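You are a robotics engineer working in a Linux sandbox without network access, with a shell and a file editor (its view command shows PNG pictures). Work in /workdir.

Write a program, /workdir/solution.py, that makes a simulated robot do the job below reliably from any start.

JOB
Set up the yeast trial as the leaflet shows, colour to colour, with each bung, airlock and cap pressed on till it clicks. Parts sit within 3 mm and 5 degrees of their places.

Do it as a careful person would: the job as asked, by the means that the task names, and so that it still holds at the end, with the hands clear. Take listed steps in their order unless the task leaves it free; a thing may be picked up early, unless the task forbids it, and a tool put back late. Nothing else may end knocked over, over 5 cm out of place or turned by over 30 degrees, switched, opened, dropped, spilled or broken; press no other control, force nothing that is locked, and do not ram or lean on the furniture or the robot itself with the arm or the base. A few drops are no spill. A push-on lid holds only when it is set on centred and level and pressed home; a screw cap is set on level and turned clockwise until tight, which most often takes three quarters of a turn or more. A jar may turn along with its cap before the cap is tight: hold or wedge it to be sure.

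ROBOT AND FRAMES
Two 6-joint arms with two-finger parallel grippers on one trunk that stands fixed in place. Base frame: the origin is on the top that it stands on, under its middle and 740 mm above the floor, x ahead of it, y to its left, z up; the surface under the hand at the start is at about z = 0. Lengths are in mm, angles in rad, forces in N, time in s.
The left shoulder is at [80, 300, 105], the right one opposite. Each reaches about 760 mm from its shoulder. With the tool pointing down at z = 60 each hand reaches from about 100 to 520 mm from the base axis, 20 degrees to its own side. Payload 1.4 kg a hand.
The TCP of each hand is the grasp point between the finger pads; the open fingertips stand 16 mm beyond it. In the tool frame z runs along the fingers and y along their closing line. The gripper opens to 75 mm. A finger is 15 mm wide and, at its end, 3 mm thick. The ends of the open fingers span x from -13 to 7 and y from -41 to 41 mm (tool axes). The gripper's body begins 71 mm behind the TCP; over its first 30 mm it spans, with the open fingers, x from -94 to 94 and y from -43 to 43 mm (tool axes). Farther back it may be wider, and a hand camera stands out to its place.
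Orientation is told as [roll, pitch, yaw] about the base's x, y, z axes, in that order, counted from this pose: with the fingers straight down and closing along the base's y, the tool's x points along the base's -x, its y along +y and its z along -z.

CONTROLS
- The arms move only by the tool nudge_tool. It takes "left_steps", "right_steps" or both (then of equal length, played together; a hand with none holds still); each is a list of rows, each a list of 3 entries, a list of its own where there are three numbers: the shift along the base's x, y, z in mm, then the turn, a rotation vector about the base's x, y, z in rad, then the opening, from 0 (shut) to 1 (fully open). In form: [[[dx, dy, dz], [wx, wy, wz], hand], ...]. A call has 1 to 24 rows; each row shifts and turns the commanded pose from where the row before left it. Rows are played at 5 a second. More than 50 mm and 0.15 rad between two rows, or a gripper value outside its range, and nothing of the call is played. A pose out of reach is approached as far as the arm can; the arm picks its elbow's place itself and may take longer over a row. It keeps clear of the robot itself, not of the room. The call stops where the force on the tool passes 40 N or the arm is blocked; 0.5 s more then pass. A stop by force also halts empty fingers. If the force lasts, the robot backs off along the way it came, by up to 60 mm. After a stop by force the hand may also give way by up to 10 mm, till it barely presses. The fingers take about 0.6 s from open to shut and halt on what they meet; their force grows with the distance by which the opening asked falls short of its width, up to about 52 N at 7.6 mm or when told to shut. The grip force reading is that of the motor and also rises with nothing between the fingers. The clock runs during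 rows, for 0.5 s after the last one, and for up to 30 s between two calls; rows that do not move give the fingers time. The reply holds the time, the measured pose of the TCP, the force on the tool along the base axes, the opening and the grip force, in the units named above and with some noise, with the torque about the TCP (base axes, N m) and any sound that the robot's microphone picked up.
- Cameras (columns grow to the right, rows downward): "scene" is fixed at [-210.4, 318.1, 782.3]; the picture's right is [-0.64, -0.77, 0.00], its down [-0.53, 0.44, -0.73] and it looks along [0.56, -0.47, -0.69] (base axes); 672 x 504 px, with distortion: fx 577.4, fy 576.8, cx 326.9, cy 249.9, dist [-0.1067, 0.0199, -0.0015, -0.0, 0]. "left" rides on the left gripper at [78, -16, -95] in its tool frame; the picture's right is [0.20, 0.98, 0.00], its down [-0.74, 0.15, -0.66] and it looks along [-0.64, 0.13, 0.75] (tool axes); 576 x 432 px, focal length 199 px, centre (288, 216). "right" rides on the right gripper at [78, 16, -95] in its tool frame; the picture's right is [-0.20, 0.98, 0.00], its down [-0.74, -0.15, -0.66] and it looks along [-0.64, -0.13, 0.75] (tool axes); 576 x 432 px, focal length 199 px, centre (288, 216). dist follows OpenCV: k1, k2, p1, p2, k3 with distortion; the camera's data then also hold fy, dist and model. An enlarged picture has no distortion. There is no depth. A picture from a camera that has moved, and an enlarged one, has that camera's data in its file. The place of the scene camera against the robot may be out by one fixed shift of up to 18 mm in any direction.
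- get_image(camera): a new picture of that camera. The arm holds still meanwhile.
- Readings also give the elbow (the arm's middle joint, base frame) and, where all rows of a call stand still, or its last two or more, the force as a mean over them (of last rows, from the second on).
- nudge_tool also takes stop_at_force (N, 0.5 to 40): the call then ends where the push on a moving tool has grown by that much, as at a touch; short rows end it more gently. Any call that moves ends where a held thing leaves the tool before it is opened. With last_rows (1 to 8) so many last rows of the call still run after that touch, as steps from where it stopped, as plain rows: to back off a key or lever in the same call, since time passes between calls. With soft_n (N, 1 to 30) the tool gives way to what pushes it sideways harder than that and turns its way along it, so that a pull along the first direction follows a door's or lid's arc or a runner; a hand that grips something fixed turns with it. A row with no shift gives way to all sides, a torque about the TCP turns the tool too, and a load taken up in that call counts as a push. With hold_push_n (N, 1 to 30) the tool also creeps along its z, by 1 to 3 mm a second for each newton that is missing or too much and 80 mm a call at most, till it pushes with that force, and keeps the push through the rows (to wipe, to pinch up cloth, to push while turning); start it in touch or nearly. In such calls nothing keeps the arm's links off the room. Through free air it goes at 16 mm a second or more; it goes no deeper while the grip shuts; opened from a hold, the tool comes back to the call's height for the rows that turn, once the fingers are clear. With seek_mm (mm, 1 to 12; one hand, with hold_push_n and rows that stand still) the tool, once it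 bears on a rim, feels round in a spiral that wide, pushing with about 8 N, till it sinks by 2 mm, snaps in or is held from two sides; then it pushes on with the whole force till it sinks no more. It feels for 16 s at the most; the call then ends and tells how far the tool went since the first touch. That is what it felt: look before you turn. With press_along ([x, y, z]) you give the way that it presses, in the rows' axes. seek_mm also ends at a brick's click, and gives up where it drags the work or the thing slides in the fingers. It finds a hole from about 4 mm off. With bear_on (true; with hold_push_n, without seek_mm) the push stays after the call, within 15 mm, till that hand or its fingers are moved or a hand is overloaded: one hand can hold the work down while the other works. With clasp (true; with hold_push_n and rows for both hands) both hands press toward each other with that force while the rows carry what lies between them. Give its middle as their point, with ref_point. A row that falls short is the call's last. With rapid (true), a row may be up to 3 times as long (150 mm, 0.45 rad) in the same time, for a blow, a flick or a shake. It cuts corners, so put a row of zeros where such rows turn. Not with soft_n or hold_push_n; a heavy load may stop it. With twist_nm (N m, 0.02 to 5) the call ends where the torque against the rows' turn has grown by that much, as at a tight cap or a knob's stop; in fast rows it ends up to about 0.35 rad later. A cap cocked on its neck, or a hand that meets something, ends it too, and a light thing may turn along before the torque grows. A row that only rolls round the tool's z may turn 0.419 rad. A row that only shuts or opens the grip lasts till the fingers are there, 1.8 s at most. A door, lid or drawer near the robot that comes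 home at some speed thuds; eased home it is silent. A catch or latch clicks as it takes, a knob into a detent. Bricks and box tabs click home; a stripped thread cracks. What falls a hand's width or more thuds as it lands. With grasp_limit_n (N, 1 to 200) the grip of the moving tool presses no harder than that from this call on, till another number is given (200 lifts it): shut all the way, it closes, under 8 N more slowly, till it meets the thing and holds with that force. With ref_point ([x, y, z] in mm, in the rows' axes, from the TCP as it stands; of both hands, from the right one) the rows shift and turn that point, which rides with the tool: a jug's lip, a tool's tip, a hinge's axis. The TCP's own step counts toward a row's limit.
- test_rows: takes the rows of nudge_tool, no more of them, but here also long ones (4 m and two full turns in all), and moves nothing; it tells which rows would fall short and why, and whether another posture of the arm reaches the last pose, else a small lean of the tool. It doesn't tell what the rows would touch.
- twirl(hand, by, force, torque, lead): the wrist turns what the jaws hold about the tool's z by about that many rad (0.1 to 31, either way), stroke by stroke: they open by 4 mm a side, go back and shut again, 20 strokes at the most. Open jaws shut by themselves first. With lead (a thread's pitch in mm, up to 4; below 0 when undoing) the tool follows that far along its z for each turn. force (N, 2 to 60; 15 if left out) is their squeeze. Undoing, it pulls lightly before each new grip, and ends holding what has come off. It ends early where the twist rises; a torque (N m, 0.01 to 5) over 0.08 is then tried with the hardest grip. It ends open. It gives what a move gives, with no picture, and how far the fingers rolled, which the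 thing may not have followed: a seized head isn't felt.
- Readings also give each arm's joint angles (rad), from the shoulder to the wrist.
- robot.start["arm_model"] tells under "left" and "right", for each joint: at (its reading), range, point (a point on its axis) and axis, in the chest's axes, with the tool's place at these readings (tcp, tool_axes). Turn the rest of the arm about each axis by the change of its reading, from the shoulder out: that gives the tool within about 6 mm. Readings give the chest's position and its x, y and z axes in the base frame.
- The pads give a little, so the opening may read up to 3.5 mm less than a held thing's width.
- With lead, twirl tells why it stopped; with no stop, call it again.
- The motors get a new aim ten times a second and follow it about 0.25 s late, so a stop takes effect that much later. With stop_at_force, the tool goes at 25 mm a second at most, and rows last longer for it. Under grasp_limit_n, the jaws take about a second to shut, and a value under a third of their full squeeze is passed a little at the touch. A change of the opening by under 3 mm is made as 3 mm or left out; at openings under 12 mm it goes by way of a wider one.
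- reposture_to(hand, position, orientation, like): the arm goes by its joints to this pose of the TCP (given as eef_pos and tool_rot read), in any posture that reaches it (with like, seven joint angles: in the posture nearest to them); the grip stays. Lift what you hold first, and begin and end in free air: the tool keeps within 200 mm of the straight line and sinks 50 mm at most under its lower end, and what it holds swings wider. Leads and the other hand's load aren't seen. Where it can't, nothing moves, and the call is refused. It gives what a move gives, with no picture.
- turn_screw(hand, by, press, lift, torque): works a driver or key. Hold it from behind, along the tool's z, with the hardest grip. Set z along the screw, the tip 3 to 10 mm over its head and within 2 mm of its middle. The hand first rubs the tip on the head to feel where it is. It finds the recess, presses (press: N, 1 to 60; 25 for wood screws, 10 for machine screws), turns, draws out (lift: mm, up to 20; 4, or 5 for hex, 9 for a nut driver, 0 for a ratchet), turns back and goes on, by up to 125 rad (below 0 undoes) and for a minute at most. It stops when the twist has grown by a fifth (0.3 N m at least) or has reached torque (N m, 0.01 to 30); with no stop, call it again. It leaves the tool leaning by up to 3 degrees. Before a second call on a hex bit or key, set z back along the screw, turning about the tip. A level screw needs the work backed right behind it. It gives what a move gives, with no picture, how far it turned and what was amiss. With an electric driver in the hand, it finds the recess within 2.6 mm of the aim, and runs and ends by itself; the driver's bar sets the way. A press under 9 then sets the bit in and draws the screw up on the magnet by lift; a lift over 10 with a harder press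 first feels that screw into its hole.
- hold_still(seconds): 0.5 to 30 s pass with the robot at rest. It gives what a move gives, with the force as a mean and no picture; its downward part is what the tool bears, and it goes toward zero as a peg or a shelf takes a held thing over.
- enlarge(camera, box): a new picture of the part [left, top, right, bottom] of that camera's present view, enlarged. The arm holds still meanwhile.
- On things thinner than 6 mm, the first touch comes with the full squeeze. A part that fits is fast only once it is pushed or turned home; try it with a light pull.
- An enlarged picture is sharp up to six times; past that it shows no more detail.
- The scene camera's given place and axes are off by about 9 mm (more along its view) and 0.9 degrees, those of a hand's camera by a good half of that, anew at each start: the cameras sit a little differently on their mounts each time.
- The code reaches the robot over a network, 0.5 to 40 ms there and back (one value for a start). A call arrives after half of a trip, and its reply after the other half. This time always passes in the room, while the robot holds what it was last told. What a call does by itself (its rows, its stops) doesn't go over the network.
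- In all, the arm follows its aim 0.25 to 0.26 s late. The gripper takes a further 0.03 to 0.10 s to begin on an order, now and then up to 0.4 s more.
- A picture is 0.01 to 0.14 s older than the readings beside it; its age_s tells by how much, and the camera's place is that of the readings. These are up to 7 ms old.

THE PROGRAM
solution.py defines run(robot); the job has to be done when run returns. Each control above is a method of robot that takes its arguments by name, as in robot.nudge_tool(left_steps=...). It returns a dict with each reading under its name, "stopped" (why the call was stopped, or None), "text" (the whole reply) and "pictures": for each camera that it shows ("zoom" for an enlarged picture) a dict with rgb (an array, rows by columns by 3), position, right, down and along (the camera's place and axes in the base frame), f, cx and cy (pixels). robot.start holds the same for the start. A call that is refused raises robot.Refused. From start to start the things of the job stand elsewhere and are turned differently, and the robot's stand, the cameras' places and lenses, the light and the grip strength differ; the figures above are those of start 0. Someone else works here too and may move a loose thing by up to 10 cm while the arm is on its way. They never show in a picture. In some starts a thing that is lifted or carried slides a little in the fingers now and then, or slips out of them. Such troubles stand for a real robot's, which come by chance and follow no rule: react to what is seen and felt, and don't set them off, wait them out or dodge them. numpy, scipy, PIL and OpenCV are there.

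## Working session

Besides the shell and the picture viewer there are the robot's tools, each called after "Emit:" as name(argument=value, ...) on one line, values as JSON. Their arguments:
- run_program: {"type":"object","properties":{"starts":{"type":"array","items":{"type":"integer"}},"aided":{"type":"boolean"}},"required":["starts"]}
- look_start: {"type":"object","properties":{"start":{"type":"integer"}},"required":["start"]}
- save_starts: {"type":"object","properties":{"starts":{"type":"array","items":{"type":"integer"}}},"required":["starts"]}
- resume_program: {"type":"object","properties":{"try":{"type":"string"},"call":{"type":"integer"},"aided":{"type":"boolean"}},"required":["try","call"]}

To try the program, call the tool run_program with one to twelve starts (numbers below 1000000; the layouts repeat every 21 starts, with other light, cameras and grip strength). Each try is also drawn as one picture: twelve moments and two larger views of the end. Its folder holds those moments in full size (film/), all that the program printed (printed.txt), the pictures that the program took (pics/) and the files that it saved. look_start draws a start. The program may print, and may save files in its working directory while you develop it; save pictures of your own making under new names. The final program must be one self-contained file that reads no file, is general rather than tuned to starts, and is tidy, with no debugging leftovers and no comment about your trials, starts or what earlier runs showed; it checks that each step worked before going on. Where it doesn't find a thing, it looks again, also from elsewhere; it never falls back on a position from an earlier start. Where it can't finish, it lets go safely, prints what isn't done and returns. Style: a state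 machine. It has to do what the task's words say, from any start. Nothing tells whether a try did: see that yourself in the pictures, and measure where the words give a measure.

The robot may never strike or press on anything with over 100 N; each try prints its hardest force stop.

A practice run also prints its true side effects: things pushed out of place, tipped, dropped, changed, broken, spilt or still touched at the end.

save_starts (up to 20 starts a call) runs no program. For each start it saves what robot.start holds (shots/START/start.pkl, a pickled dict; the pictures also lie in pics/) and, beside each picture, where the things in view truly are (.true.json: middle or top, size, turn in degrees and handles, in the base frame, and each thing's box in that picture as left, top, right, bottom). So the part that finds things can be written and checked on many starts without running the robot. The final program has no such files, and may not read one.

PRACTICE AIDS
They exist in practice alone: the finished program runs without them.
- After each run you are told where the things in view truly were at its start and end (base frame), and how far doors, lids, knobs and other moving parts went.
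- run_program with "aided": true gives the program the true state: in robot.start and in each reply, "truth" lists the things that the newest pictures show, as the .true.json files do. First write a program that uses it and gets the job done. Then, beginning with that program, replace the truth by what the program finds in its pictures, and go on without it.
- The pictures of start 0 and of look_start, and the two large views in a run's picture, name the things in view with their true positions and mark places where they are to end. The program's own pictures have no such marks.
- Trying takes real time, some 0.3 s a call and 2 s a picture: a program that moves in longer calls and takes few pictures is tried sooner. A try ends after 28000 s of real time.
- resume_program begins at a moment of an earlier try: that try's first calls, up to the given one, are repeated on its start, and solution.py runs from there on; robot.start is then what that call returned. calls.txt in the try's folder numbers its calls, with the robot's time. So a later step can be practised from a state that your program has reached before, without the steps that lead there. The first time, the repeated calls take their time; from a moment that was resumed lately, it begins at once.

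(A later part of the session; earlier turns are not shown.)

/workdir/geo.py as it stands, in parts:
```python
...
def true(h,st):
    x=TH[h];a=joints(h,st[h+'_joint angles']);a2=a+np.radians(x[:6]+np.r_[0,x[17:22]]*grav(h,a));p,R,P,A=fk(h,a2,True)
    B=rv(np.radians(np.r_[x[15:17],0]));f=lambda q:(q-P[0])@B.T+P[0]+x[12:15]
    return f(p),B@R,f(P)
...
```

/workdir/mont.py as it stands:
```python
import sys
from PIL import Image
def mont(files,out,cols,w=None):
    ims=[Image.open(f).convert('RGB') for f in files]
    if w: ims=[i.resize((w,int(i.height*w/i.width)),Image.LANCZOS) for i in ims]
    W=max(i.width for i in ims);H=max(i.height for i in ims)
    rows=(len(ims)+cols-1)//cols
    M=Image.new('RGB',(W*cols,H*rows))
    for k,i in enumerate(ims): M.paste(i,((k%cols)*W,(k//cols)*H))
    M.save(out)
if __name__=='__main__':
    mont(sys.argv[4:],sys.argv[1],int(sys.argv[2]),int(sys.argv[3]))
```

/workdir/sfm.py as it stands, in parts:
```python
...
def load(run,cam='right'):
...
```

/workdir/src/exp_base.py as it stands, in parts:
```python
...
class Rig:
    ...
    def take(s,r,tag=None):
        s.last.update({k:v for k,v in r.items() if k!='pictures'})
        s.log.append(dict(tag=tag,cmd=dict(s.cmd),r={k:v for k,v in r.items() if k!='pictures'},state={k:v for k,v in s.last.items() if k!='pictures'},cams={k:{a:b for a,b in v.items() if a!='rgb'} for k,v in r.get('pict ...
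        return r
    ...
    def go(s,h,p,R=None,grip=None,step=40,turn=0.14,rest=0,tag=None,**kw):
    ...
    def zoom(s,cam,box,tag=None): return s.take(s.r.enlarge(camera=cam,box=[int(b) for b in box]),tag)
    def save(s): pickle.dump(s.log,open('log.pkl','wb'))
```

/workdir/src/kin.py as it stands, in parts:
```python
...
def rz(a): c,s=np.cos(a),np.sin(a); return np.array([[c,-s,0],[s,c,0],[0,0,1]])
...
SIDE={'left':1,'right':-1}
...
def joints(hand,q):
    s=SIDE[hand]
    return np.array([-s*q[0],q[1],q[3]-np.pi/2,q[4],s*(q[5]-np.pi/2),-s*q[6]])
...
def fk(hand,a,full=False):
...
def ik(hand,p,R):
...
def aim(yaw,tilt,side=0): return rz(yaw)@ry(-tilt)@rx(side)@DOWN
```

View /workdir/tmp/a.png

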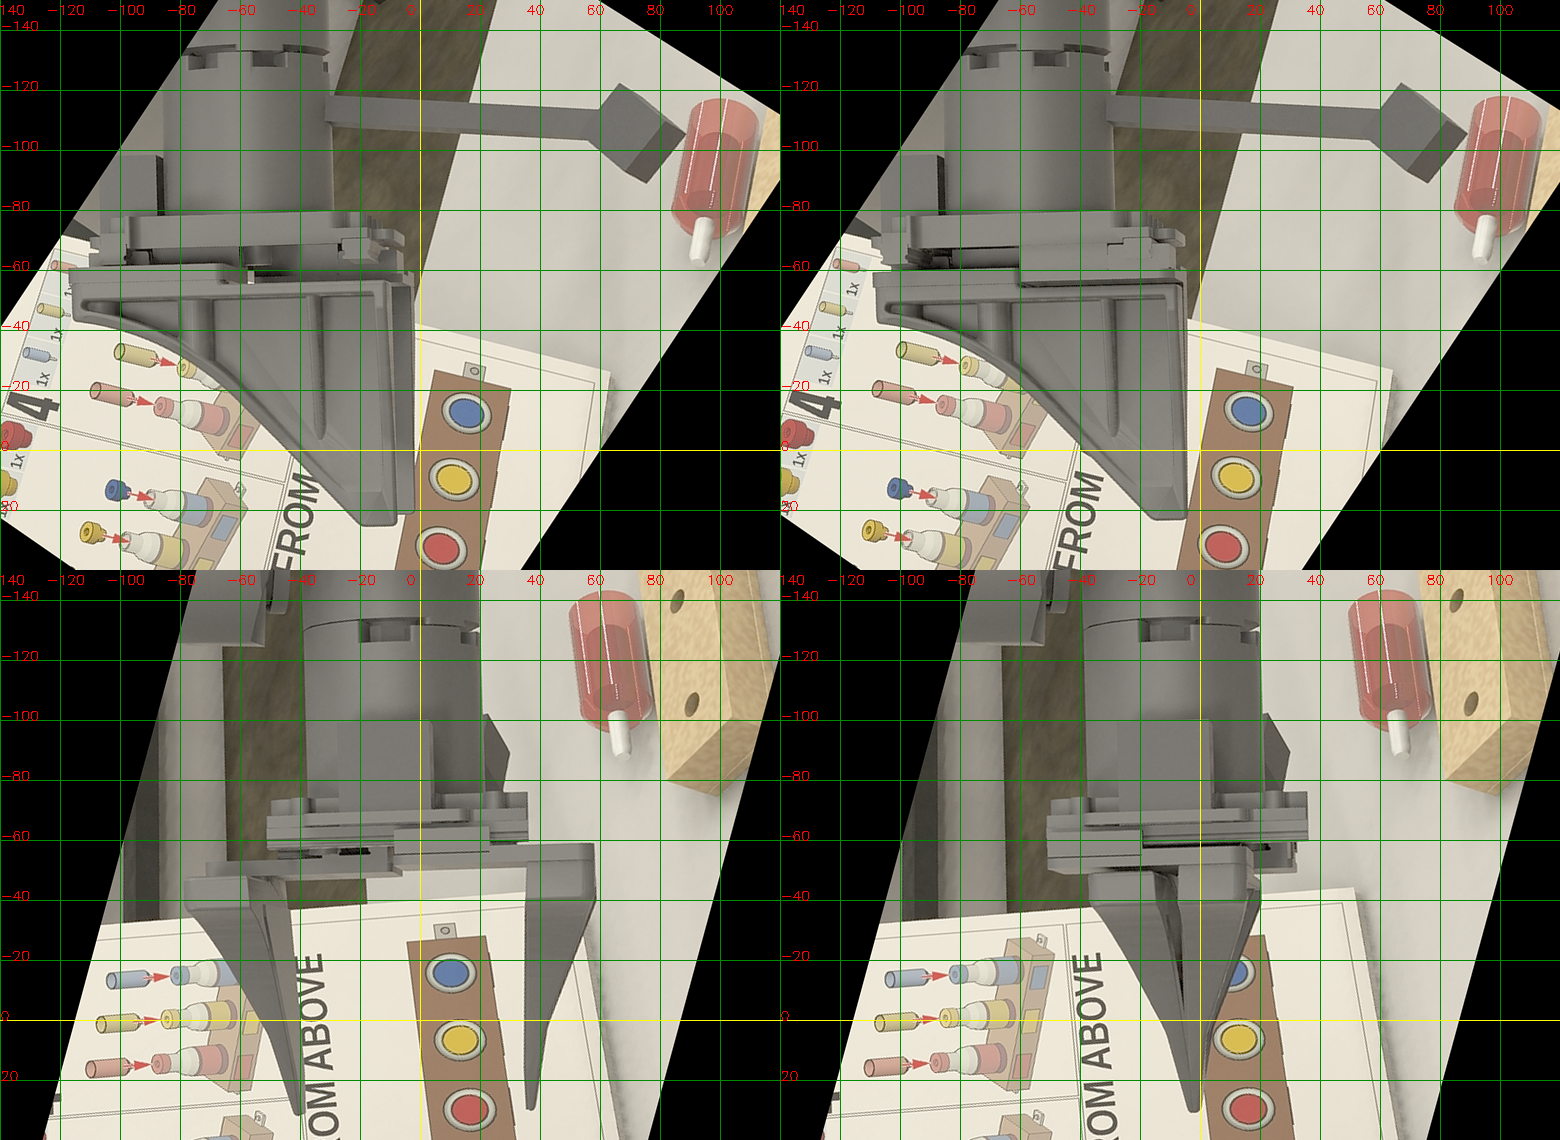

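View /workdir/tmp/b.png

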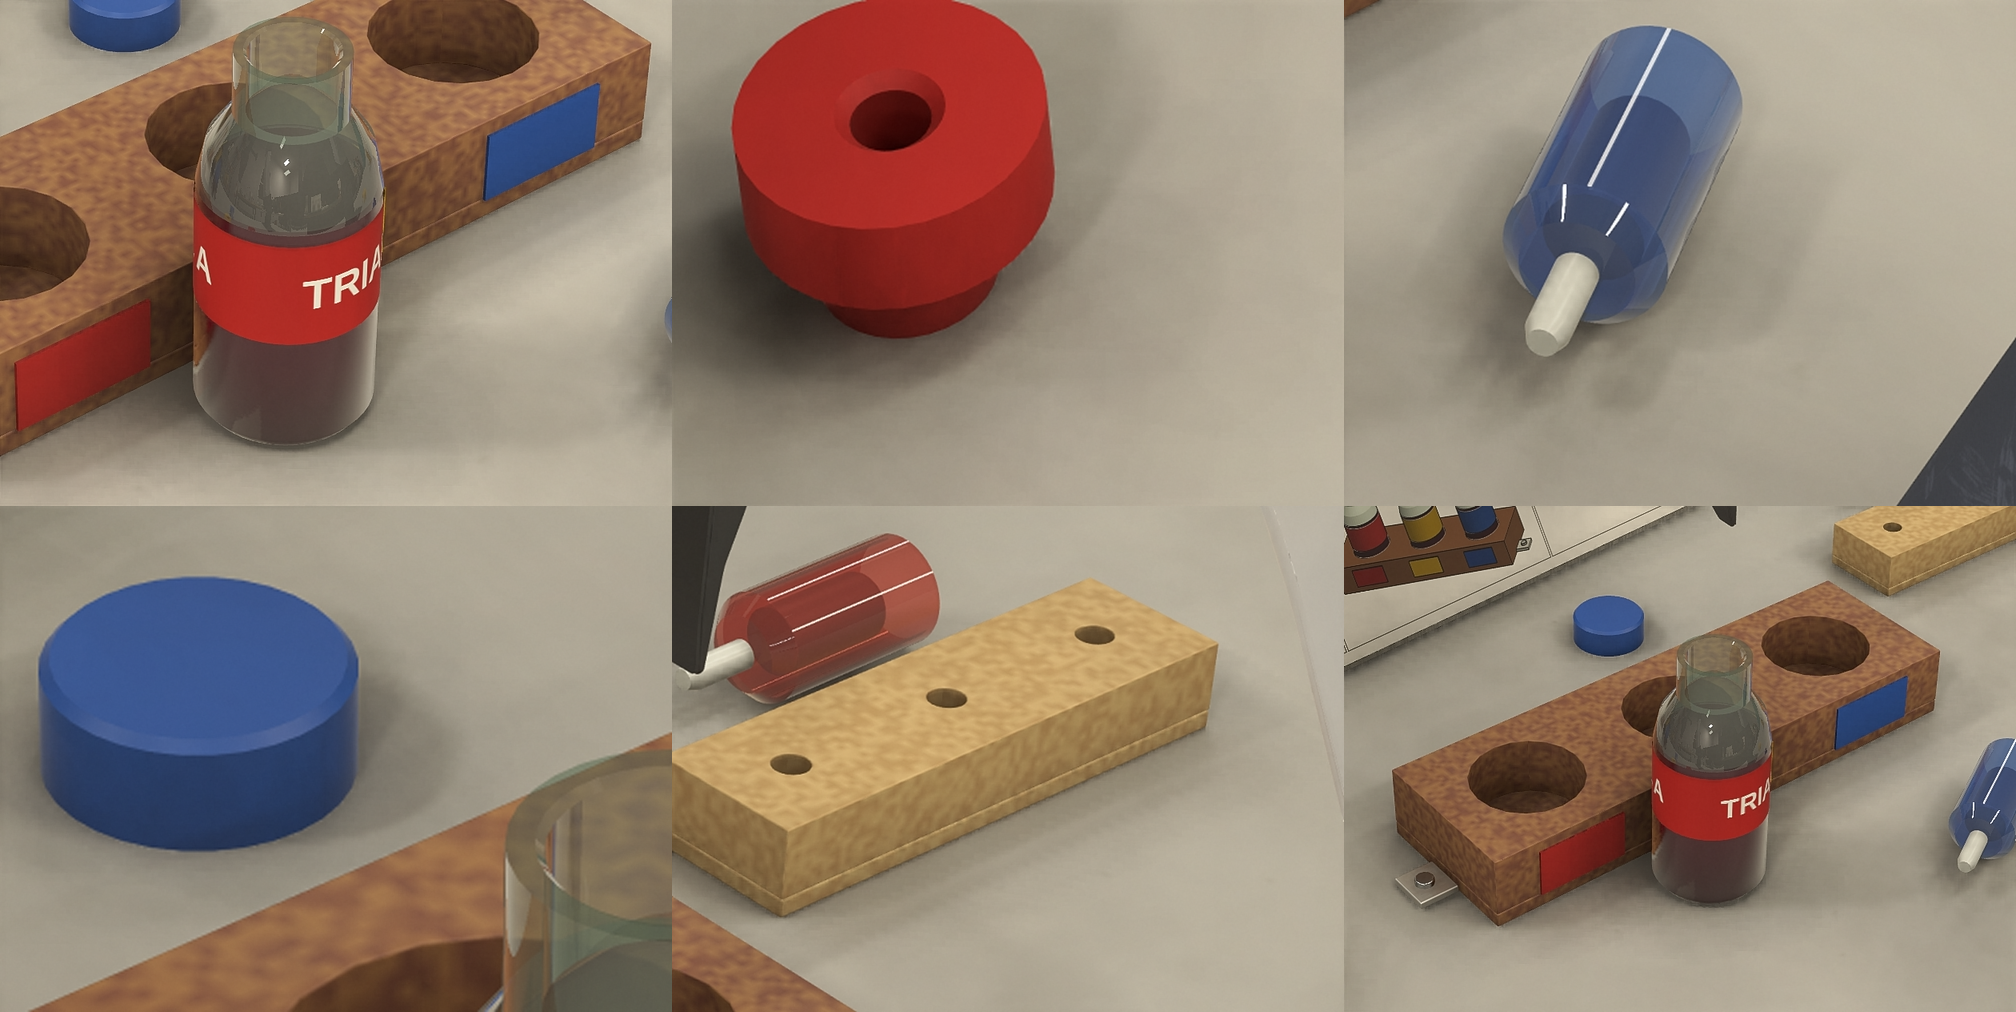

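```bash
cd /workdir; python3 - <<'E'
import pickle,numpy as np,sys,cv2
sys.path.insert(0,'src')
from kin import *
np.set_printoptions(precision=1,suppress=True,linewidth=200)
V,X=pickle.load(open('runs/004_start0/sfm.pkl','rb'))
L=(X-[657,-184,0])@rz(np.radians(-84))
m=(abs(L[:,0])<260)&(abs(L[:,1])<130)&(L[:,2]>20)&(L[:,2]<300);L=L[m]
w=np.ones(len(L))
for i in range(30):
    A=np.c_[L[:,2],np.ones(len(L)),L[:,0]];c=np.linalg.lstsq(A*w[:,None],L[:,1]*w,rcond=None)[0];r=L[:,1]-A@c;w=1/(1+(r/max(1,30*.8**i))**2)
ok=abs(r)<3;print(c.round(3).tolist(),np.degrees(np.arctan(c[0])),ok.sum(),np.percentile(L[ok,0],[0,1,99,100]),np.percentile(L[ok,2],[0,1,99,100]))
m=(abs(X[:,0]-375)<60)&(abs(X[:,1]+185)<160);print(np.histogram(X[m,2],np.arange(-4,50,2)))
# mast by triangulation
def ray(s,u,v):
    c=pickle.load(open(f'shots/{s}/start.pkl','rb'))['pictures']['scene'];K=np.array([[c['f'],0,c['cx']],[0,c['fy'],c['cy']],[0,0,1]])
    x=cv2.undistortPoints(np.array([[[u,v]]],float),K,c['dist'])[0,0];d=x[0]*c['right']+x[1]*c['down']+c['along'];t=-c['position'][1]/d[1];return c['position']+t*d
for s,pts in {1:[(448,322),(450,303),(552,196),(566,160),(548,138)],4:[(184,276),(180,260),(84,130),(76,95),(90,75)],7:[(190,293),(186,275),(85,175),(78,150),(87,125)],3:[(455,424),(455,392),(605,155),(620,70),(590,35)]}.items(): print(s,[ray(s,*p) for p in pts])
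E
cat > ovl.py <<'E'
import sys,pickle,glob,cv2,numpy as np,json
sys.path.insert(0,'/workdir/src')
from kin import *
from scipy.optimize import least_squares
np.set_printoptions(precision=2,suppress=True,linewidth=200)
def cam(f):
    c=json.load(open(f[:-4]+'.json'));return np.array(c['position']),np.array([c['right'],c['down'],c['along']]).T,c['f'],np.array([c['cx'],c['cy']])
def proj(c,X): Y=(X-c[0])@c[1];return Y[...,:2]/Y[...,2:]*c[2]+c[3]
F=sorted(glob.glob('runs/006_start14/pics/*zoom.png'));F0=sorted(glob.glob('runs/002_start0/pics/*zoom.png'))
def circ(c,base,R,r,z,n=720): t=np.linspace(0,2*np.pi,n);return proj(c,base+np.c_[r*np.cos(t),r*np.sin(t),z+0*t]@R.T)
def fit(f,base,R,circles,pts,fixed):
    c=cam(f);names=[k for k in circles]
    def unpack(x):
        d={k:list(v) for k,v in circles.items()};i=2
        for k in names:
            for j in (0,1):
                if (k,j) not in fixed: d[k][j]=x[i];i+=1
        return d
    x0=[0,0]+[circles[k][j] for k in names for j in (0,1) if (k,j) not in fixed]
    def res(x):
        d=unpack(x);o=[]
        for k in names:
            P=circ(c,np.array(base,float),R,*d[k],n=2000)+x[:2];m=P.mean(0)
            for p in pts[k]: j=np.argmin(((P-p)**2).sum(1));t=P[min(j+1,1999)]-P[max(j-1,0)];t/=np.linalg.norm(t);o.append(np.cross(np.r_[t,0],np.r_[p-P[j],0])[2])
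        return np.r_[o,0.02*(np.array(x[2:])-x0[2:])]
    k=names[0];x0[:2]=np.mean(pts[k],0)-circ(c,np.array(base,float),R,*circles[k]).mean(0)
    s=least_squares(res,x0,diff_step=1e-3);print({k:np.round(v,1).tolist() for k,v in unpack(s.x).items()},np.abs(s.fun).max())
I=np.eye(3)
fit(F[0],[296,-161,0],I,dict(top=(17,128),inner=(13,128),labtop=(28.2,80),lab=(28.2,45),foot=(28,3),neck=(17,104)),dict(top=[(233,52),(353,52),(293,16),(293,86)],inner=[(248,52),(339,52),(293,25),(293,77)],labtop=[(290,245),(230,233),(350,232)],lab=[(288,344),(230,331),(345,331)],foot=[(286,446),(215,422),(355,423)],neck=[(290,143),(250,133),(330,133)]),{('top',1),('inner',1),('labtop',0),('lab',0),('foot',0),('neck',0)})
fit(F[1],[249,87,0],I,dict(top=(19,28),ch=(7,28),hole=(5,26),low=(19,14),foot=(11,0)),dict(top=[(61,128),(376,100),(215,228),(120,210),(330,186)],ch=[(163,110),(273,104),(218,68)],hole=[(178,122),(259,118),(218,90),(218,151)],low=[(228,308),(120,285),(330,275)],foot=[(228,338),(175,322),(300,314)]),{('top',1),('ch',1),('low',0),('foot',1)})
fit(F[3],[492,-248,0],I,dict(top=(19.5,16),sh=(20.5,14.5),foot=(20.5,0)),dict(top=[(198,70),(198,236),(48,155),(349,155)],sh=[(39,165),(358,165),(198,249)],foot=[(198,344),(100,324),(300,323)]),{('top',1),('foot',1)})
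s=np.array([np.cos(np.radians(118)),np.sin(np.radians(118)),0]);R=np.array([[0,0,1.],np.cross(-s,[0,0,1]),-s]).T
fit(F[2],np.array([228,-286,17])+44*s,R,dict(tip=(3,0),root=(4.5,20),sh=(17,28),top=(17,88)),dict(tip=[(186,342),(217,344),(202,329),(201,356)],root=[(238,253),(222,260),(253,264)],sh=[(160,245),(175,290),(270,323),(320,287)],top=[(305,26),(260,48),(360,42),(398,100)]),{('tip',1),('sh',0),('top',0)})
E
python3 ovl.py
```

```text
[0.574, -97.653, 0.005] 29.83865661006524 562 [-218.1 -203.2  205.7  219.1] [ 20.1  25.2 262.  270.3]
(array([  0,   0,   1,   4,   0,   1,   3,   2,   3,   1,   1,   1,   2,   0,   1,   1,   5,   4,   7,   8,  45, 194, 182,   7,   4,   1]), array([-4, -2,  0,  2,  4,  6,  8, 10, 12, 14, 16, 18, 20, 22, 24, 26, 28, 30, 32, 34, 36, 38, 40, 42, 44, 46, 48]))
1 [array([-16.7,   0. ,  24.2]), array([ -9.7,   0. , 100.4]), array([-174.3,    0. ,  576.2]), array([-177.8,    0. ,  667.7]), array([-132.1,    0. ,  694.1])]
4 [array([-11.2,   0. ,  47.3]), array([-13. ,   0. , 107.4]), array([-165.2,    0. ,  563.9]), array([-162. ,    0. ,  643.6]), array([-124. ,    0. ,  674.5])]
7 [array([-8.7,  0. , 13.9]), array([-6.6,  0. , 93.8]), array([-172.1,    0. ,  552.1]), array([-168.1,    0. ,  619.5]), array([-133.6,    0. ,  668.3])]
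3 [array([-25.6,   0. ,   7.7]), array([-15.5,   0. ,  75.5]), array([-166.7,    0. ,  544.2]), array([-162.3,    0. ,  639.1]), array([-121.4,    0. ,  667.9])]
{'top': [17.4, 128.0], 'inner': [13.1, 128.0], 'labtop': [28.2, 78.9], 'lab': [28.2, 41.9], 'foot': [28.0, 1.9], 'neck': [17.0, 107.6]} 1.5417188072727184
{'top': [19.1, 28.0], 'ch': [6.7, 28.0], 'hole': [49.0, -26.6], 'low': [19.0, 13.4], 'foot': [11.6, 0.0]} 31.084251639120446
{'top': [19.1, 16.0], 'sh': [20.3, 14.8], 'foot': [19.8, 0.0]} 0.24806511067001197
{'tip': [3.3, 0.0], 'root': [3.3, 25.5], 'sh': [17.0, 28.2], 'top': [17.0, 86.2]} 5.819830035667298
```

```bash
cd /workdir; python3 - <<'E'
import pickle,numpy as np,sys,glob
sys.path.insert(0,'src')
from kin import *
np.set_printoptions(precision=4,suppress=True,linewidth=200)
log=pickle.load(open('runs/003_start0/log.pkl','rb'))
for l in log[-5:]:
    for k,c in l['cams'].items(): print(k,c['position'],c['along'],c['f'],c['cx'],c['cy'],c['age_s'])
for run in ['runs/005_start2','runs/005_start14']:
  log=pickle.load(open(run+'/log.pkl','rb'))
  for h in SIDE:
    P=[];Rs=[];E=[]
    for l in log:
        if h in l['cams']:
            c=l['cams'][h];p,R=fk(h,joints(h,l['state'][h+'_joint angles']));P.append(R.T@(c['position']-p));Rs.append(R.T@np.array([c['right'],c['down'],c['along']]).T);E.append(R.T@(l['state'][h+'_eef_pos']-p))
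    m=Rot.from_matrix(Rs).mean();print(h,np.mean(P,0),np.std(P,0),np.degrees((Rot.from_matrix(Rs)*m.inv()).as_rotvec().std(0)),np.mean(E,0),np.std(E,0));print(m.as_matrix().T.ravel())
log=pickle.load(open('runs/005_start14/log.pkl','rb'))
for l in log:
    if l['tag']=='tips': c=l['cams']['zoom'];print(c['position'],c['along'],l['state']['right_joint angles'],l['state']['right_grip_width'])
E
```

```text
right [ 267.7 -283.   254.3] [ 0.8958 -0.1421 -0.4211] 199.1 288.0 216.0 0.023
zoom [ 267.7 -283.   254.3] [ 0.8959 -0.1421 -0.421 ] 398.1 576.0 432.0 0.033
zoom [ 267.7 -283.   254.3] [ 0.8959 -0.142  -0.4209] 199.1 288.0 216.0 0.043
zoom [ 267.7 -283.   254.3] [ 0.896  -0.142  -0.4208] 430.0 370.1 250.6 0.053
zoom [ 267.8 -283.   254.3] [ 0.896  -0.142  -0.4207] 573.3 253.4 478.1 0.03
left [ 77.4898 -16.3161 -94.7401] [0.2777 0.2985 0.3237] [0.0505 0.0672 0.0625] [-0.0543  0.0192 -0.0261] [0.2935 0.236  0.2417]
[ 0.2026  0.9793 -0.0004 -0.7379  0.1524 -0.6575 -0.6438  0.1335  0.7534]
right [ 77.0626  15.5632 -95.5894] [0.43   0.2312 0.4837] [0.0501 0.0549 0.067 ] [0.0206 0.0014 0.0424] [0.2646 0.2456 0.2176]
[-0.203   0.9792 -0.0007 -0.7379 -0.1534 -0.6573 -0.6437 -0.1329  0.7536]
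left [ 77.5268 -16.359  -94.8234] [0.2357 0.2647 0.2444] [0.0542 0.064  0.053 ] [-0.0297  0.0142  0.0279] [0.28   0.2619 0.2562]
[ 0.2026  0.9793 -0.0005 -0.7378  0.1523 -0.6576 -0.6439  0.1336  0.7533]
right [ 77.1152  15.5814 -95.486 ] [0.41   0.3347 0.4777] [0.0562 0.0586 0.0582] [-0.0606 -0.0257  0.0316] [0.2577 0.2234 0.2296]
[-0.2032  0.9791 -0.0008 -0.7378 -0.1537 -0.6573 -0.6437 -0.133   0.7536]
[ 317.3 -202.1  295.3] [-0.1713 -0.4872 -0.8564] [-0.021, -0.452, 0.0, 1.991, 1.306, 1.538, 2.03] 75.0
[ 318.9 -201.7  296.1] [-0.1718 -0.4825 -0.8589] [-0.017, -0.45, 0.0, 1.991, 1.3, 1.538, 2.044] 60.0
[ 319.2 -202.7  296.1] [-0.1741 -0.4816 -0.8589] [-0.023, -0.45, 0.0, 1.991, 1.3, 1.538, 2.042] 45.0
[ 319.  -202.1  296.1] [-0.1724 -0.4825 -0.8588] [-0.019, -0.45, 0.0, 1.991, 1.3, 1.538, 2.042] 30.0
[ 319.1 -202.5  296.3] [-0.1725 -0.4823 -0.8589] [-0.021, -0.45, 0.0, 1.991, 1.3, 1.538, 2.042] 0.0
```

```bash
cd /workdir; python3 - <<'E'
import pickle,numpy as np,json,cv2
np.set_printoptions(precision=2,suppress=True,linewidth=200)
S={}
for s in range(20):
    st=pickle.load(open(f'shots/{s}/start.pkl','rb'))
    for c in ['scene','left','right']:
        im=st['pictures'][c]['rgb'].astype(np.float32);f=im.reshape(-1,3);sat=1-f.min(1)/(f.max(1)+1);v=f.mean(1)
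        m=(sat<0.3)&(v>np.percentile(v,70));w=np.median(f[m],0)
        if c!='scene': print(s,c[0],w.astype(int),end='; ')
        hsv=cv2.cvtColor(im/w,cv2.COLOR_RGB2HSV)
        for t in json.load(open(f'shots/{s}/pics/000_{c}.true.json'))['things']:
            if t['name']=='leaflet':continue
            l,tp,r,b=t['box'];p=hsv[max(tp,0):b,max(l,0):r].reshape(-1,3);H=(p[:,0]+60)%360-60
            lo,hi={'red':(-25,14),'yellow':(30,70),'blue':(190,250),'airlock':(25,60)}[t['name'].split()[0]]
            m=(p[:,1]>0.25)&(H>lo)&(H<hi)&(p[:,2]>.15)
            if m.sum()>150 and m.mean()>0.2: S.setdefault((t['name'],c=='scene'),[]).append([np.median(H[m]),np.median(p[m,1]),np.median(p[m,2])])
print()
for k in sorted(S): a=np.array(S[k]);print(k,len(a),'H',np.percentile(a[:,0],[0,50,100]),'S',np.percentile(a[:,1],[0,50,100]),'V',np.percentile(a[:,2],[0,50,100]))
E
python3 mont.py tmp/a.png 5 400 shots/*/pics/000_right.png
```

```text
0 l [174 170 154]; Traceback (most recent call last):
  File "<stdin>", line 13, in <module>
KeyError: 'box'
```

View /workdir/tmp/a.png

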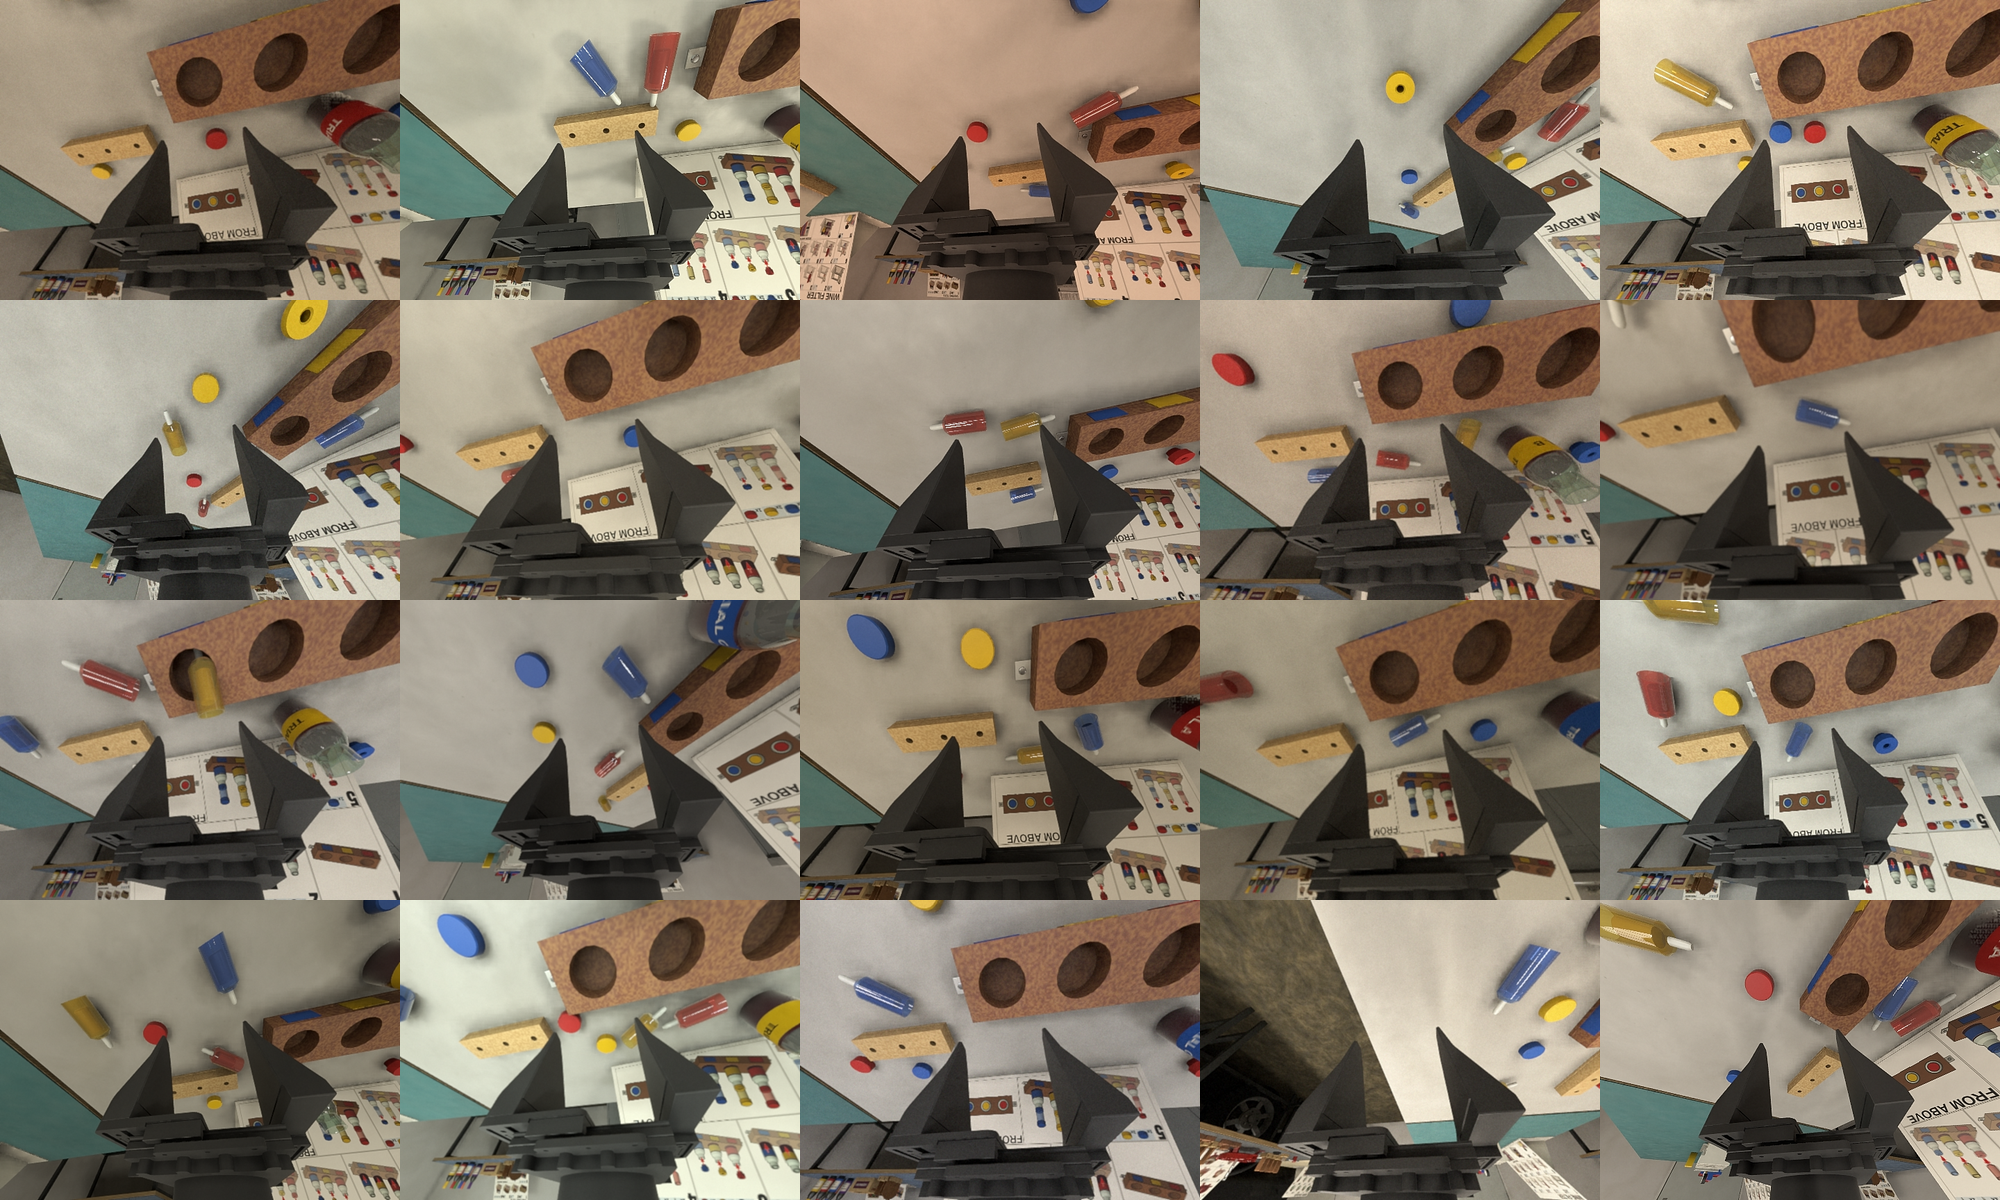

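```bash
cd /workdir; python3 - <<'E'
import pickle,numpy as np,json,cv2
np.set_printoptions(precision=2,suppress=True,linewidth=200)
S={};pl=np.zeros((400,720,3));
for s in range(20):
    st=pickle.load(open(f'shots/{s}/start.pkl','rb'))
    for c in ['scene','left','right']:
        im=st['pictures'][c]['rgb'].astype(np.float32);f=im.reshape(-1,3);sat=1-f.min(1)/(f.max(1)+1);v=f.mean(1)
        m=(sat<0.35)&(v>np.percentile(v,70));w=np.median(f[m],0)
        if c=='right': print(w.astype(int),end='')
        hsv=cv2.cvtColor(im/w,cv2.COLOR_RGB2HSV)
        if c=='right':
            q=hsv[:200].reshape(-1,3);q=q[q[:,2]>0.25];col=(im/w)[:200].reshape(-1,3)[hsv[:200].reshape(-1,3)[:,2]>0.25]
            np.add.at(pl,((q[:,1]*399).astype(int),np.clip((((q[:,0]+30)%360)*6).astype(int),0,719)),1)
        for t in json.load(open(f'shots/{s}/pics/000_{c}.true.json'))['things']:
            if t['name']=='leaflet' or 'box' not in t:continue
            l,tp,r,b=t['box'];p=hsv[max(tp,0):b,max(l,0):r].reshape(-1,3);H=(p[:,0]+60)%360-60
            lo,hi={'red':(-25,10),'yellow':(30,70),'blue':(190,250),'airlock':(25,60)}[t['name'].split()[0]]
            m=(p[:,1]>0.25)&(H>lo)&(H<hi)&(p[:,2]>.15)
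            if m.sum()>150 and m.mean()>0.2: S.setdefault((t['name'],),[]).append([np.median(H[m]),np.median(p[m,1]),np.median(p[m,2])])
print()
for k in sorted(S): a=np.array(S[k]);print(k,len(a),'H',np.percentile(a[:,0],[3,50,97]),'S',np.percentile(a[:,1],[3,50,97]),'V',np.percentile(a[:,2],[3,50,97]))
o=np.clip(np.log1p(pl)*45,0,255).astype(np.uint8)
for h in range(-30,90,10): cv2.line(o,((h+30)*6,0),((h+30)*6,400),(0,120,0));cv2.putText(o,str(h),((h+30)*6,395),0,.4,(0,255,255))
for s in range(1,10): cv2.line(o,(0,s*40),(720,s*40),(0,120,0));cv2.putText(o,str(s/10),(690,s*40),0,.4,(0,255,255))
cv2.imwrite('tmp/a.png',o)
E
```

```text
[170 156 133][203 200 177][167 155 134][159 148 126][195 195 181][152 146 129][220 223 203][183 177 169][217 206 186][189 179 163][199 166 140][195 191 176][222 209 186][195 192 179][193 184 162][174 164 148][181 166 147][169 156 135][173 168 157][173 167 154]
('airlock stand',) 41 H [36.1  36.97 37.84] S [0.35 0.37 0.4 ] V [0.85 1.02 1.11]
('blue airlock',) 35 H [224.05 224.7  226.08] S [0.38 0.45 0.51] V [0.62 0.71 0.81]
('blue bung',) 31 H [221.04 221.6  222.33] S [0.65 0.69 0.72] V [0.42 0.8  1.01]
('blue dust cap',) 27 H [221.4  222.54 223.73] S [0.53 0.64 0.68] V [0.65 0.89 1.04]
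('blue trial bottle',) 12 H [221.02 221.45 223.04] S [0.53 0.63 0.73] V [0.51 0.65 0.69]
('red airlock',) 32 H [3.29 4.42 5.99] S [0.41 0.48 0.52] V [0.62 0.68 0.76]
('red bung',) 25 H [0.16 1.14 1.75] S [0.67 0.71 0.76] V [0.59 0.82 1.06]
('red dust cap',) 27 H [-0.17  0.77  2.11] S [0.57 0.66 0.72] V [0.55 0.91 1.  ]
('red trial bottle',) 20 H [0.64 1.61 2.95] S [0.58 0.66 0.78] V [0.54 0.66 0.77]
('yellow airlock',) 29 H [41.13 42.92 44.57] S [0.47 0.53 0.61] V [0.68 0.76 0.84]
('yellow bung',) 22 H [46.41 47.53 53.39] S [0.62 0.78 0.82] V [0.76 1.06 1.16]
('yellow dust cap',) 32 H [45.44 47.32 54.49] S [0.44 0.71 0.79] V [0.85 1.13 1.22]
('yellow trial bottle',) 18 H [43.99 46.35 47.45] S [0.62 0.77 0.86] V [0.68 0.8  0.86]
```

View /workdir/tmp/a.png

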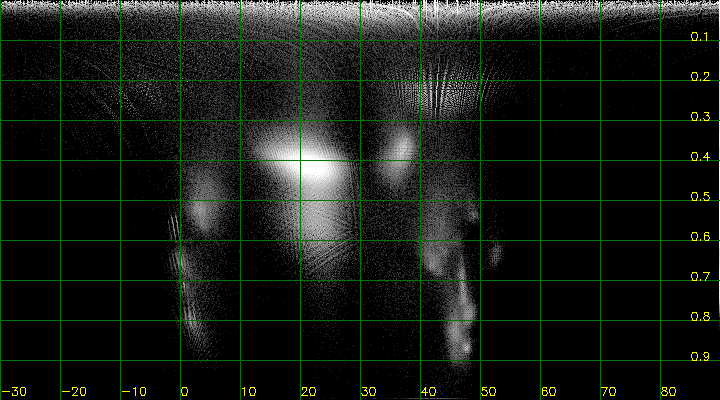

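```bash
cd /workdir; cat > src/e5.py <<'E'
def run(robot):
    g=Rig(robot);h='left'
    def line(tag):
        a=joints(h,g.last[h+'_joint angles']);p,R,P,A=fk(h,a,True);J=np.array([np.r_[np.cross(A[j],p-P[j])/1000,A[j]] for j in range(6)]).T
        F=np.r_[g.last.get(h+'_mean force',g.last[h+'_ft_force']),g.last[h+'_moment']]
        print(tag,'p',p,'F',F[:3],'tau',J.T@F,'dq',np.degrees(ik(h,*g.cmd[h])-a),g.last['stopped'])
    for tilt,side,yaw in ((30,0,0),(10,20,50)):
        R=aim(np.radians(yaw),np.radians(tilt),np.radians(side))
        g.go(h,[400,300,60],R,grip=0,rest=2);line('free')
        for z in (30,22,18,14,10,6,2,-2,-6,-10):
            r=g.go(h,[400,300,z],step=2,rest=3);line(z)
            if r['stopped']: print(r['text'][-500:]);break
        g.go(h,[400,300,60],rest=3);line('up')
    R=aim(0,np.radians(30));g.go(h,[400,300,30],R,rest=2);line('free')
    z=[[0,0,0],[0,0,0],0]
    for kw in (dict(hold_push_n=10),dict(hold_push_n=25),dict(hold_push_n=20,seek_mm=3)):
        r=g.take(robot.nudge_tool(left_steps=[z]*12,press_along=[0,0,-1],**kw));line(kw);print({k:v for k,v in r.items() if k not in robot.start},r['time_s'])
        r=g.go(h,g.cmd[h][0],rest=3);line('after')
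        r=g.go(h,g.cmd[h][0]+[0,0,20],rest=3);line('up20');r=g.go(h,g.cmd[h][0]-[0,0,12],rest=3);line('down12')
    g.go(h,g.cmd[h][0]+[0,0,80])
    g.save()
E
cat src/kin.py src/exp_base.py src/e5.py > solution.py
```

```text
(no output)
```

Emit:
run_program(starts=[14])

```text
start 14: the program ran to its end; ended at 67 s after 35 calls; force stops 2, the hardest at 42 N; side effects: none; picture: runs/007_start14/film.png
truly, at the start (base frame, mm): red trial bottle middle [296.0, -161.0, 64.0], turned 119.0 degrees; yellow trial bottle middle [655.0, 77.0, 64.0], turned 174.0 degrees; blue trial bottle middle [534.0, 64.0, 64.0], turned 16.0 degrees; red bung middle [249.0, 87.0, 14.0], turned -175.0 degrees; red airlock middle [517.0, -496.0, 17.0], turned 91.0 degrees; red dust cap middle [383.0, -691.0, 8.0], turned -47.0 degrees; yellow bung middle [368.0, 51.0, 14.0], turned -174.0 degrees; yellow airlock middle [203.0, -571.0, 17.0], turned 147.0 degrees; yellow dust cap middle [111.0, -434.0, 8.0], turned -124.0 degrees; blue bung middle [391.0, 172.0, 14.0], turned 131.0 degrees; blue airlock middle [228.0, -286.0, 17.0], turned 118.0 degrees; blue dust cap middle [492.0, -248.0, 8.0], turned 13.0 degrees; airlock stand middle [450.0, -490.0, 14.0], turned -90.0 degrees; leaflet middle [657.0, -204.0, 133.0], turned -85.0 degrees
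truly, at the end (base frame, mm): red trial bottle middle [296.0, -161.0, 64.0], turned 119.0 degrees; yellow trial bottle middle [655.0, 77.0, 64.0], turned 174.0 degrees; blue trial bottle middle [534.0, 64.0, 64.0], turned 16.0 degrees; red bung middle [249.0, 87.0, 14.0], turned -175.0 degrees; red airlock middle [517.0, -496.0, 17.0], turned 91.0 degrees; red dust cap middle [383.0, -691.0, 8.0], turned -47.0 degrees; yellow bung middle [368.0, 51.0, 14.0], turned -174.0 degrees; yellow airlock middle [203.0, -571.0, 17.0], turned 147.0 degrees; yellow dust cap middle [111.0, -434.0, 8.0], turned -124.0 degrees; blue bung middle [391.0, 172.0, 14.0], turned 131.0 degrees; blue airlock middle [228.0, -286.0, 17.0], turned 118.0 degrees; blue dust cap middle [492.0, -248.0, 8.0], turned 13.0 degrees; airlock stand middle [450.0, -490.0, 14.0], turned -90.0 degrees; leaflet middle [657.0, -204.0, 133.0], turned -85.0 degrees
, 0.11, -0.1], "left joints allow a turn about the tool's z of": [2.094, -2.094], 'stops so far': '1, the hardest at 42 N'} 44.3
after p [394.26 298.83  18.28] F [-1.7  -0.37  7.49] tau [-0.1  -2.13 -1.58 -0.11 -0.08 -0.06] dq [ 0.17 -0.73 -1.87  1.62 -0.18  0.92] None
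up20 p [395.55 299.25  35.59] F [ 0.15 -0.5  -1.37] tau [-0.12  0.43  0.38  0.08 -0.04 -0.06] dq [ 0.11 -0.78 -2.52  2.68 -0.18  0.8 ] None
down12 p [392.9  299.25  24.9 ] F [ 0.25 -0.32  1.15] tau [-0.07 -0.36 -0.42 -0.13 -0.03 -0.04] dq [ 0.11 -0.53 -2.37  1.87 -0.18  0.8 ] None
{'hold_push_n': 25} p [390.91 298.92  18.38] F [-4.81 -0.37 15.43] tau [-0.16 -4.36 -2.94 -0.08 -0.09  0.  ] dq [ 0.17 -0.71 -3.92  3.76 -0.18  0.8 ] stopped in row 6 (left hand): the force on the tool passed its limit at 42 N (the readings are from after the stop); the commanded pose is now the measured one
{'left_mean force': [-4.81, -0.37, 15.43], 'right_mean force': [-0.11, 0.03, 0.03], "left joints allow a turn about the tool's z of": [2.094, -2.094], 'stops so far': '2, the hardest at 42 N', 'stopped in row 6 (left hand)': 'the force on the tool passed its limit at 42 N (the readings are from after the stop); the commanded pose is now the measured one'} 50.4
after p [390.01 299.26  18.92] F [ 1.46 -0.14  0.13] tau [-0.02 -0.16 -0.54 -0.34 -0.03 -0.05] dq [ 0.11 -0.53 -3.92  3.48 -0.18  0.8 ] None
up20 p [386.06 299.26  36.57] F [ 0.14 -0.15 -1.41] tau [-0.02  0.37  0.34  0.02 -0.   -0.03] dq [ 0.11 -0.03 -4.63  3.   -0.18  0.8 ] None
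down12 p [384.25 298.94  27.23] F [-0.2  -0.02  0.87] tau [-0.03 -0.23 -0.17  0.   -0.01  0.02] dq [ 0.17  0.18 -4.18  2.05 -0.18  0.8 ] None
{'hold_push_n': 20, 'seek_mm': 3} p [392.57 296.    17.12] F [-3.55 -0.14  9.36] tau [-0.06 -2.48 -1.41  0.25 -0.04 -0.01] dq [ 0.57 -2.57 -3.95  4.74 -0.01  0.92] None
{'left_mean force': [-3.55, -0.14, 9.36], 'right_mean force': [-0.04, -0.05, 0.0], "left joints allow a turn about the tool's z of": [2.094, -2.094], 'the left tool went since the first touch': [10.3, -2.5, 0.0], 'stops so far': '2, the hardest at 42 N'} 62.5
after p [392.57 296.    17.12] F [-5.38  0.17 19.14] tau [ 0.01 -5.41 -3.7  -0.08 -0.03  0.02] dq [ 0.57 -2.57 -3.95  4.74 -0.01  0.92] None
up20 p [393.82 295.32  29.79] F [ 0.27  0.54 -1.35] tau [ 0.15  0.35  0.27 -0.01  0.09  0.06] dq [ 0.69 -2.88 -5.36  6.63 -0.01  0.92] None
down12 p [390.56 295.7   20.15] F [-0.08  0.49  1.14] tau [ 0.12 -0.3  -0.26 -0.01  0.04  0.05] dq [ 0.69 -2.71 -4.89  5.48 -0.13  0.92] None
```

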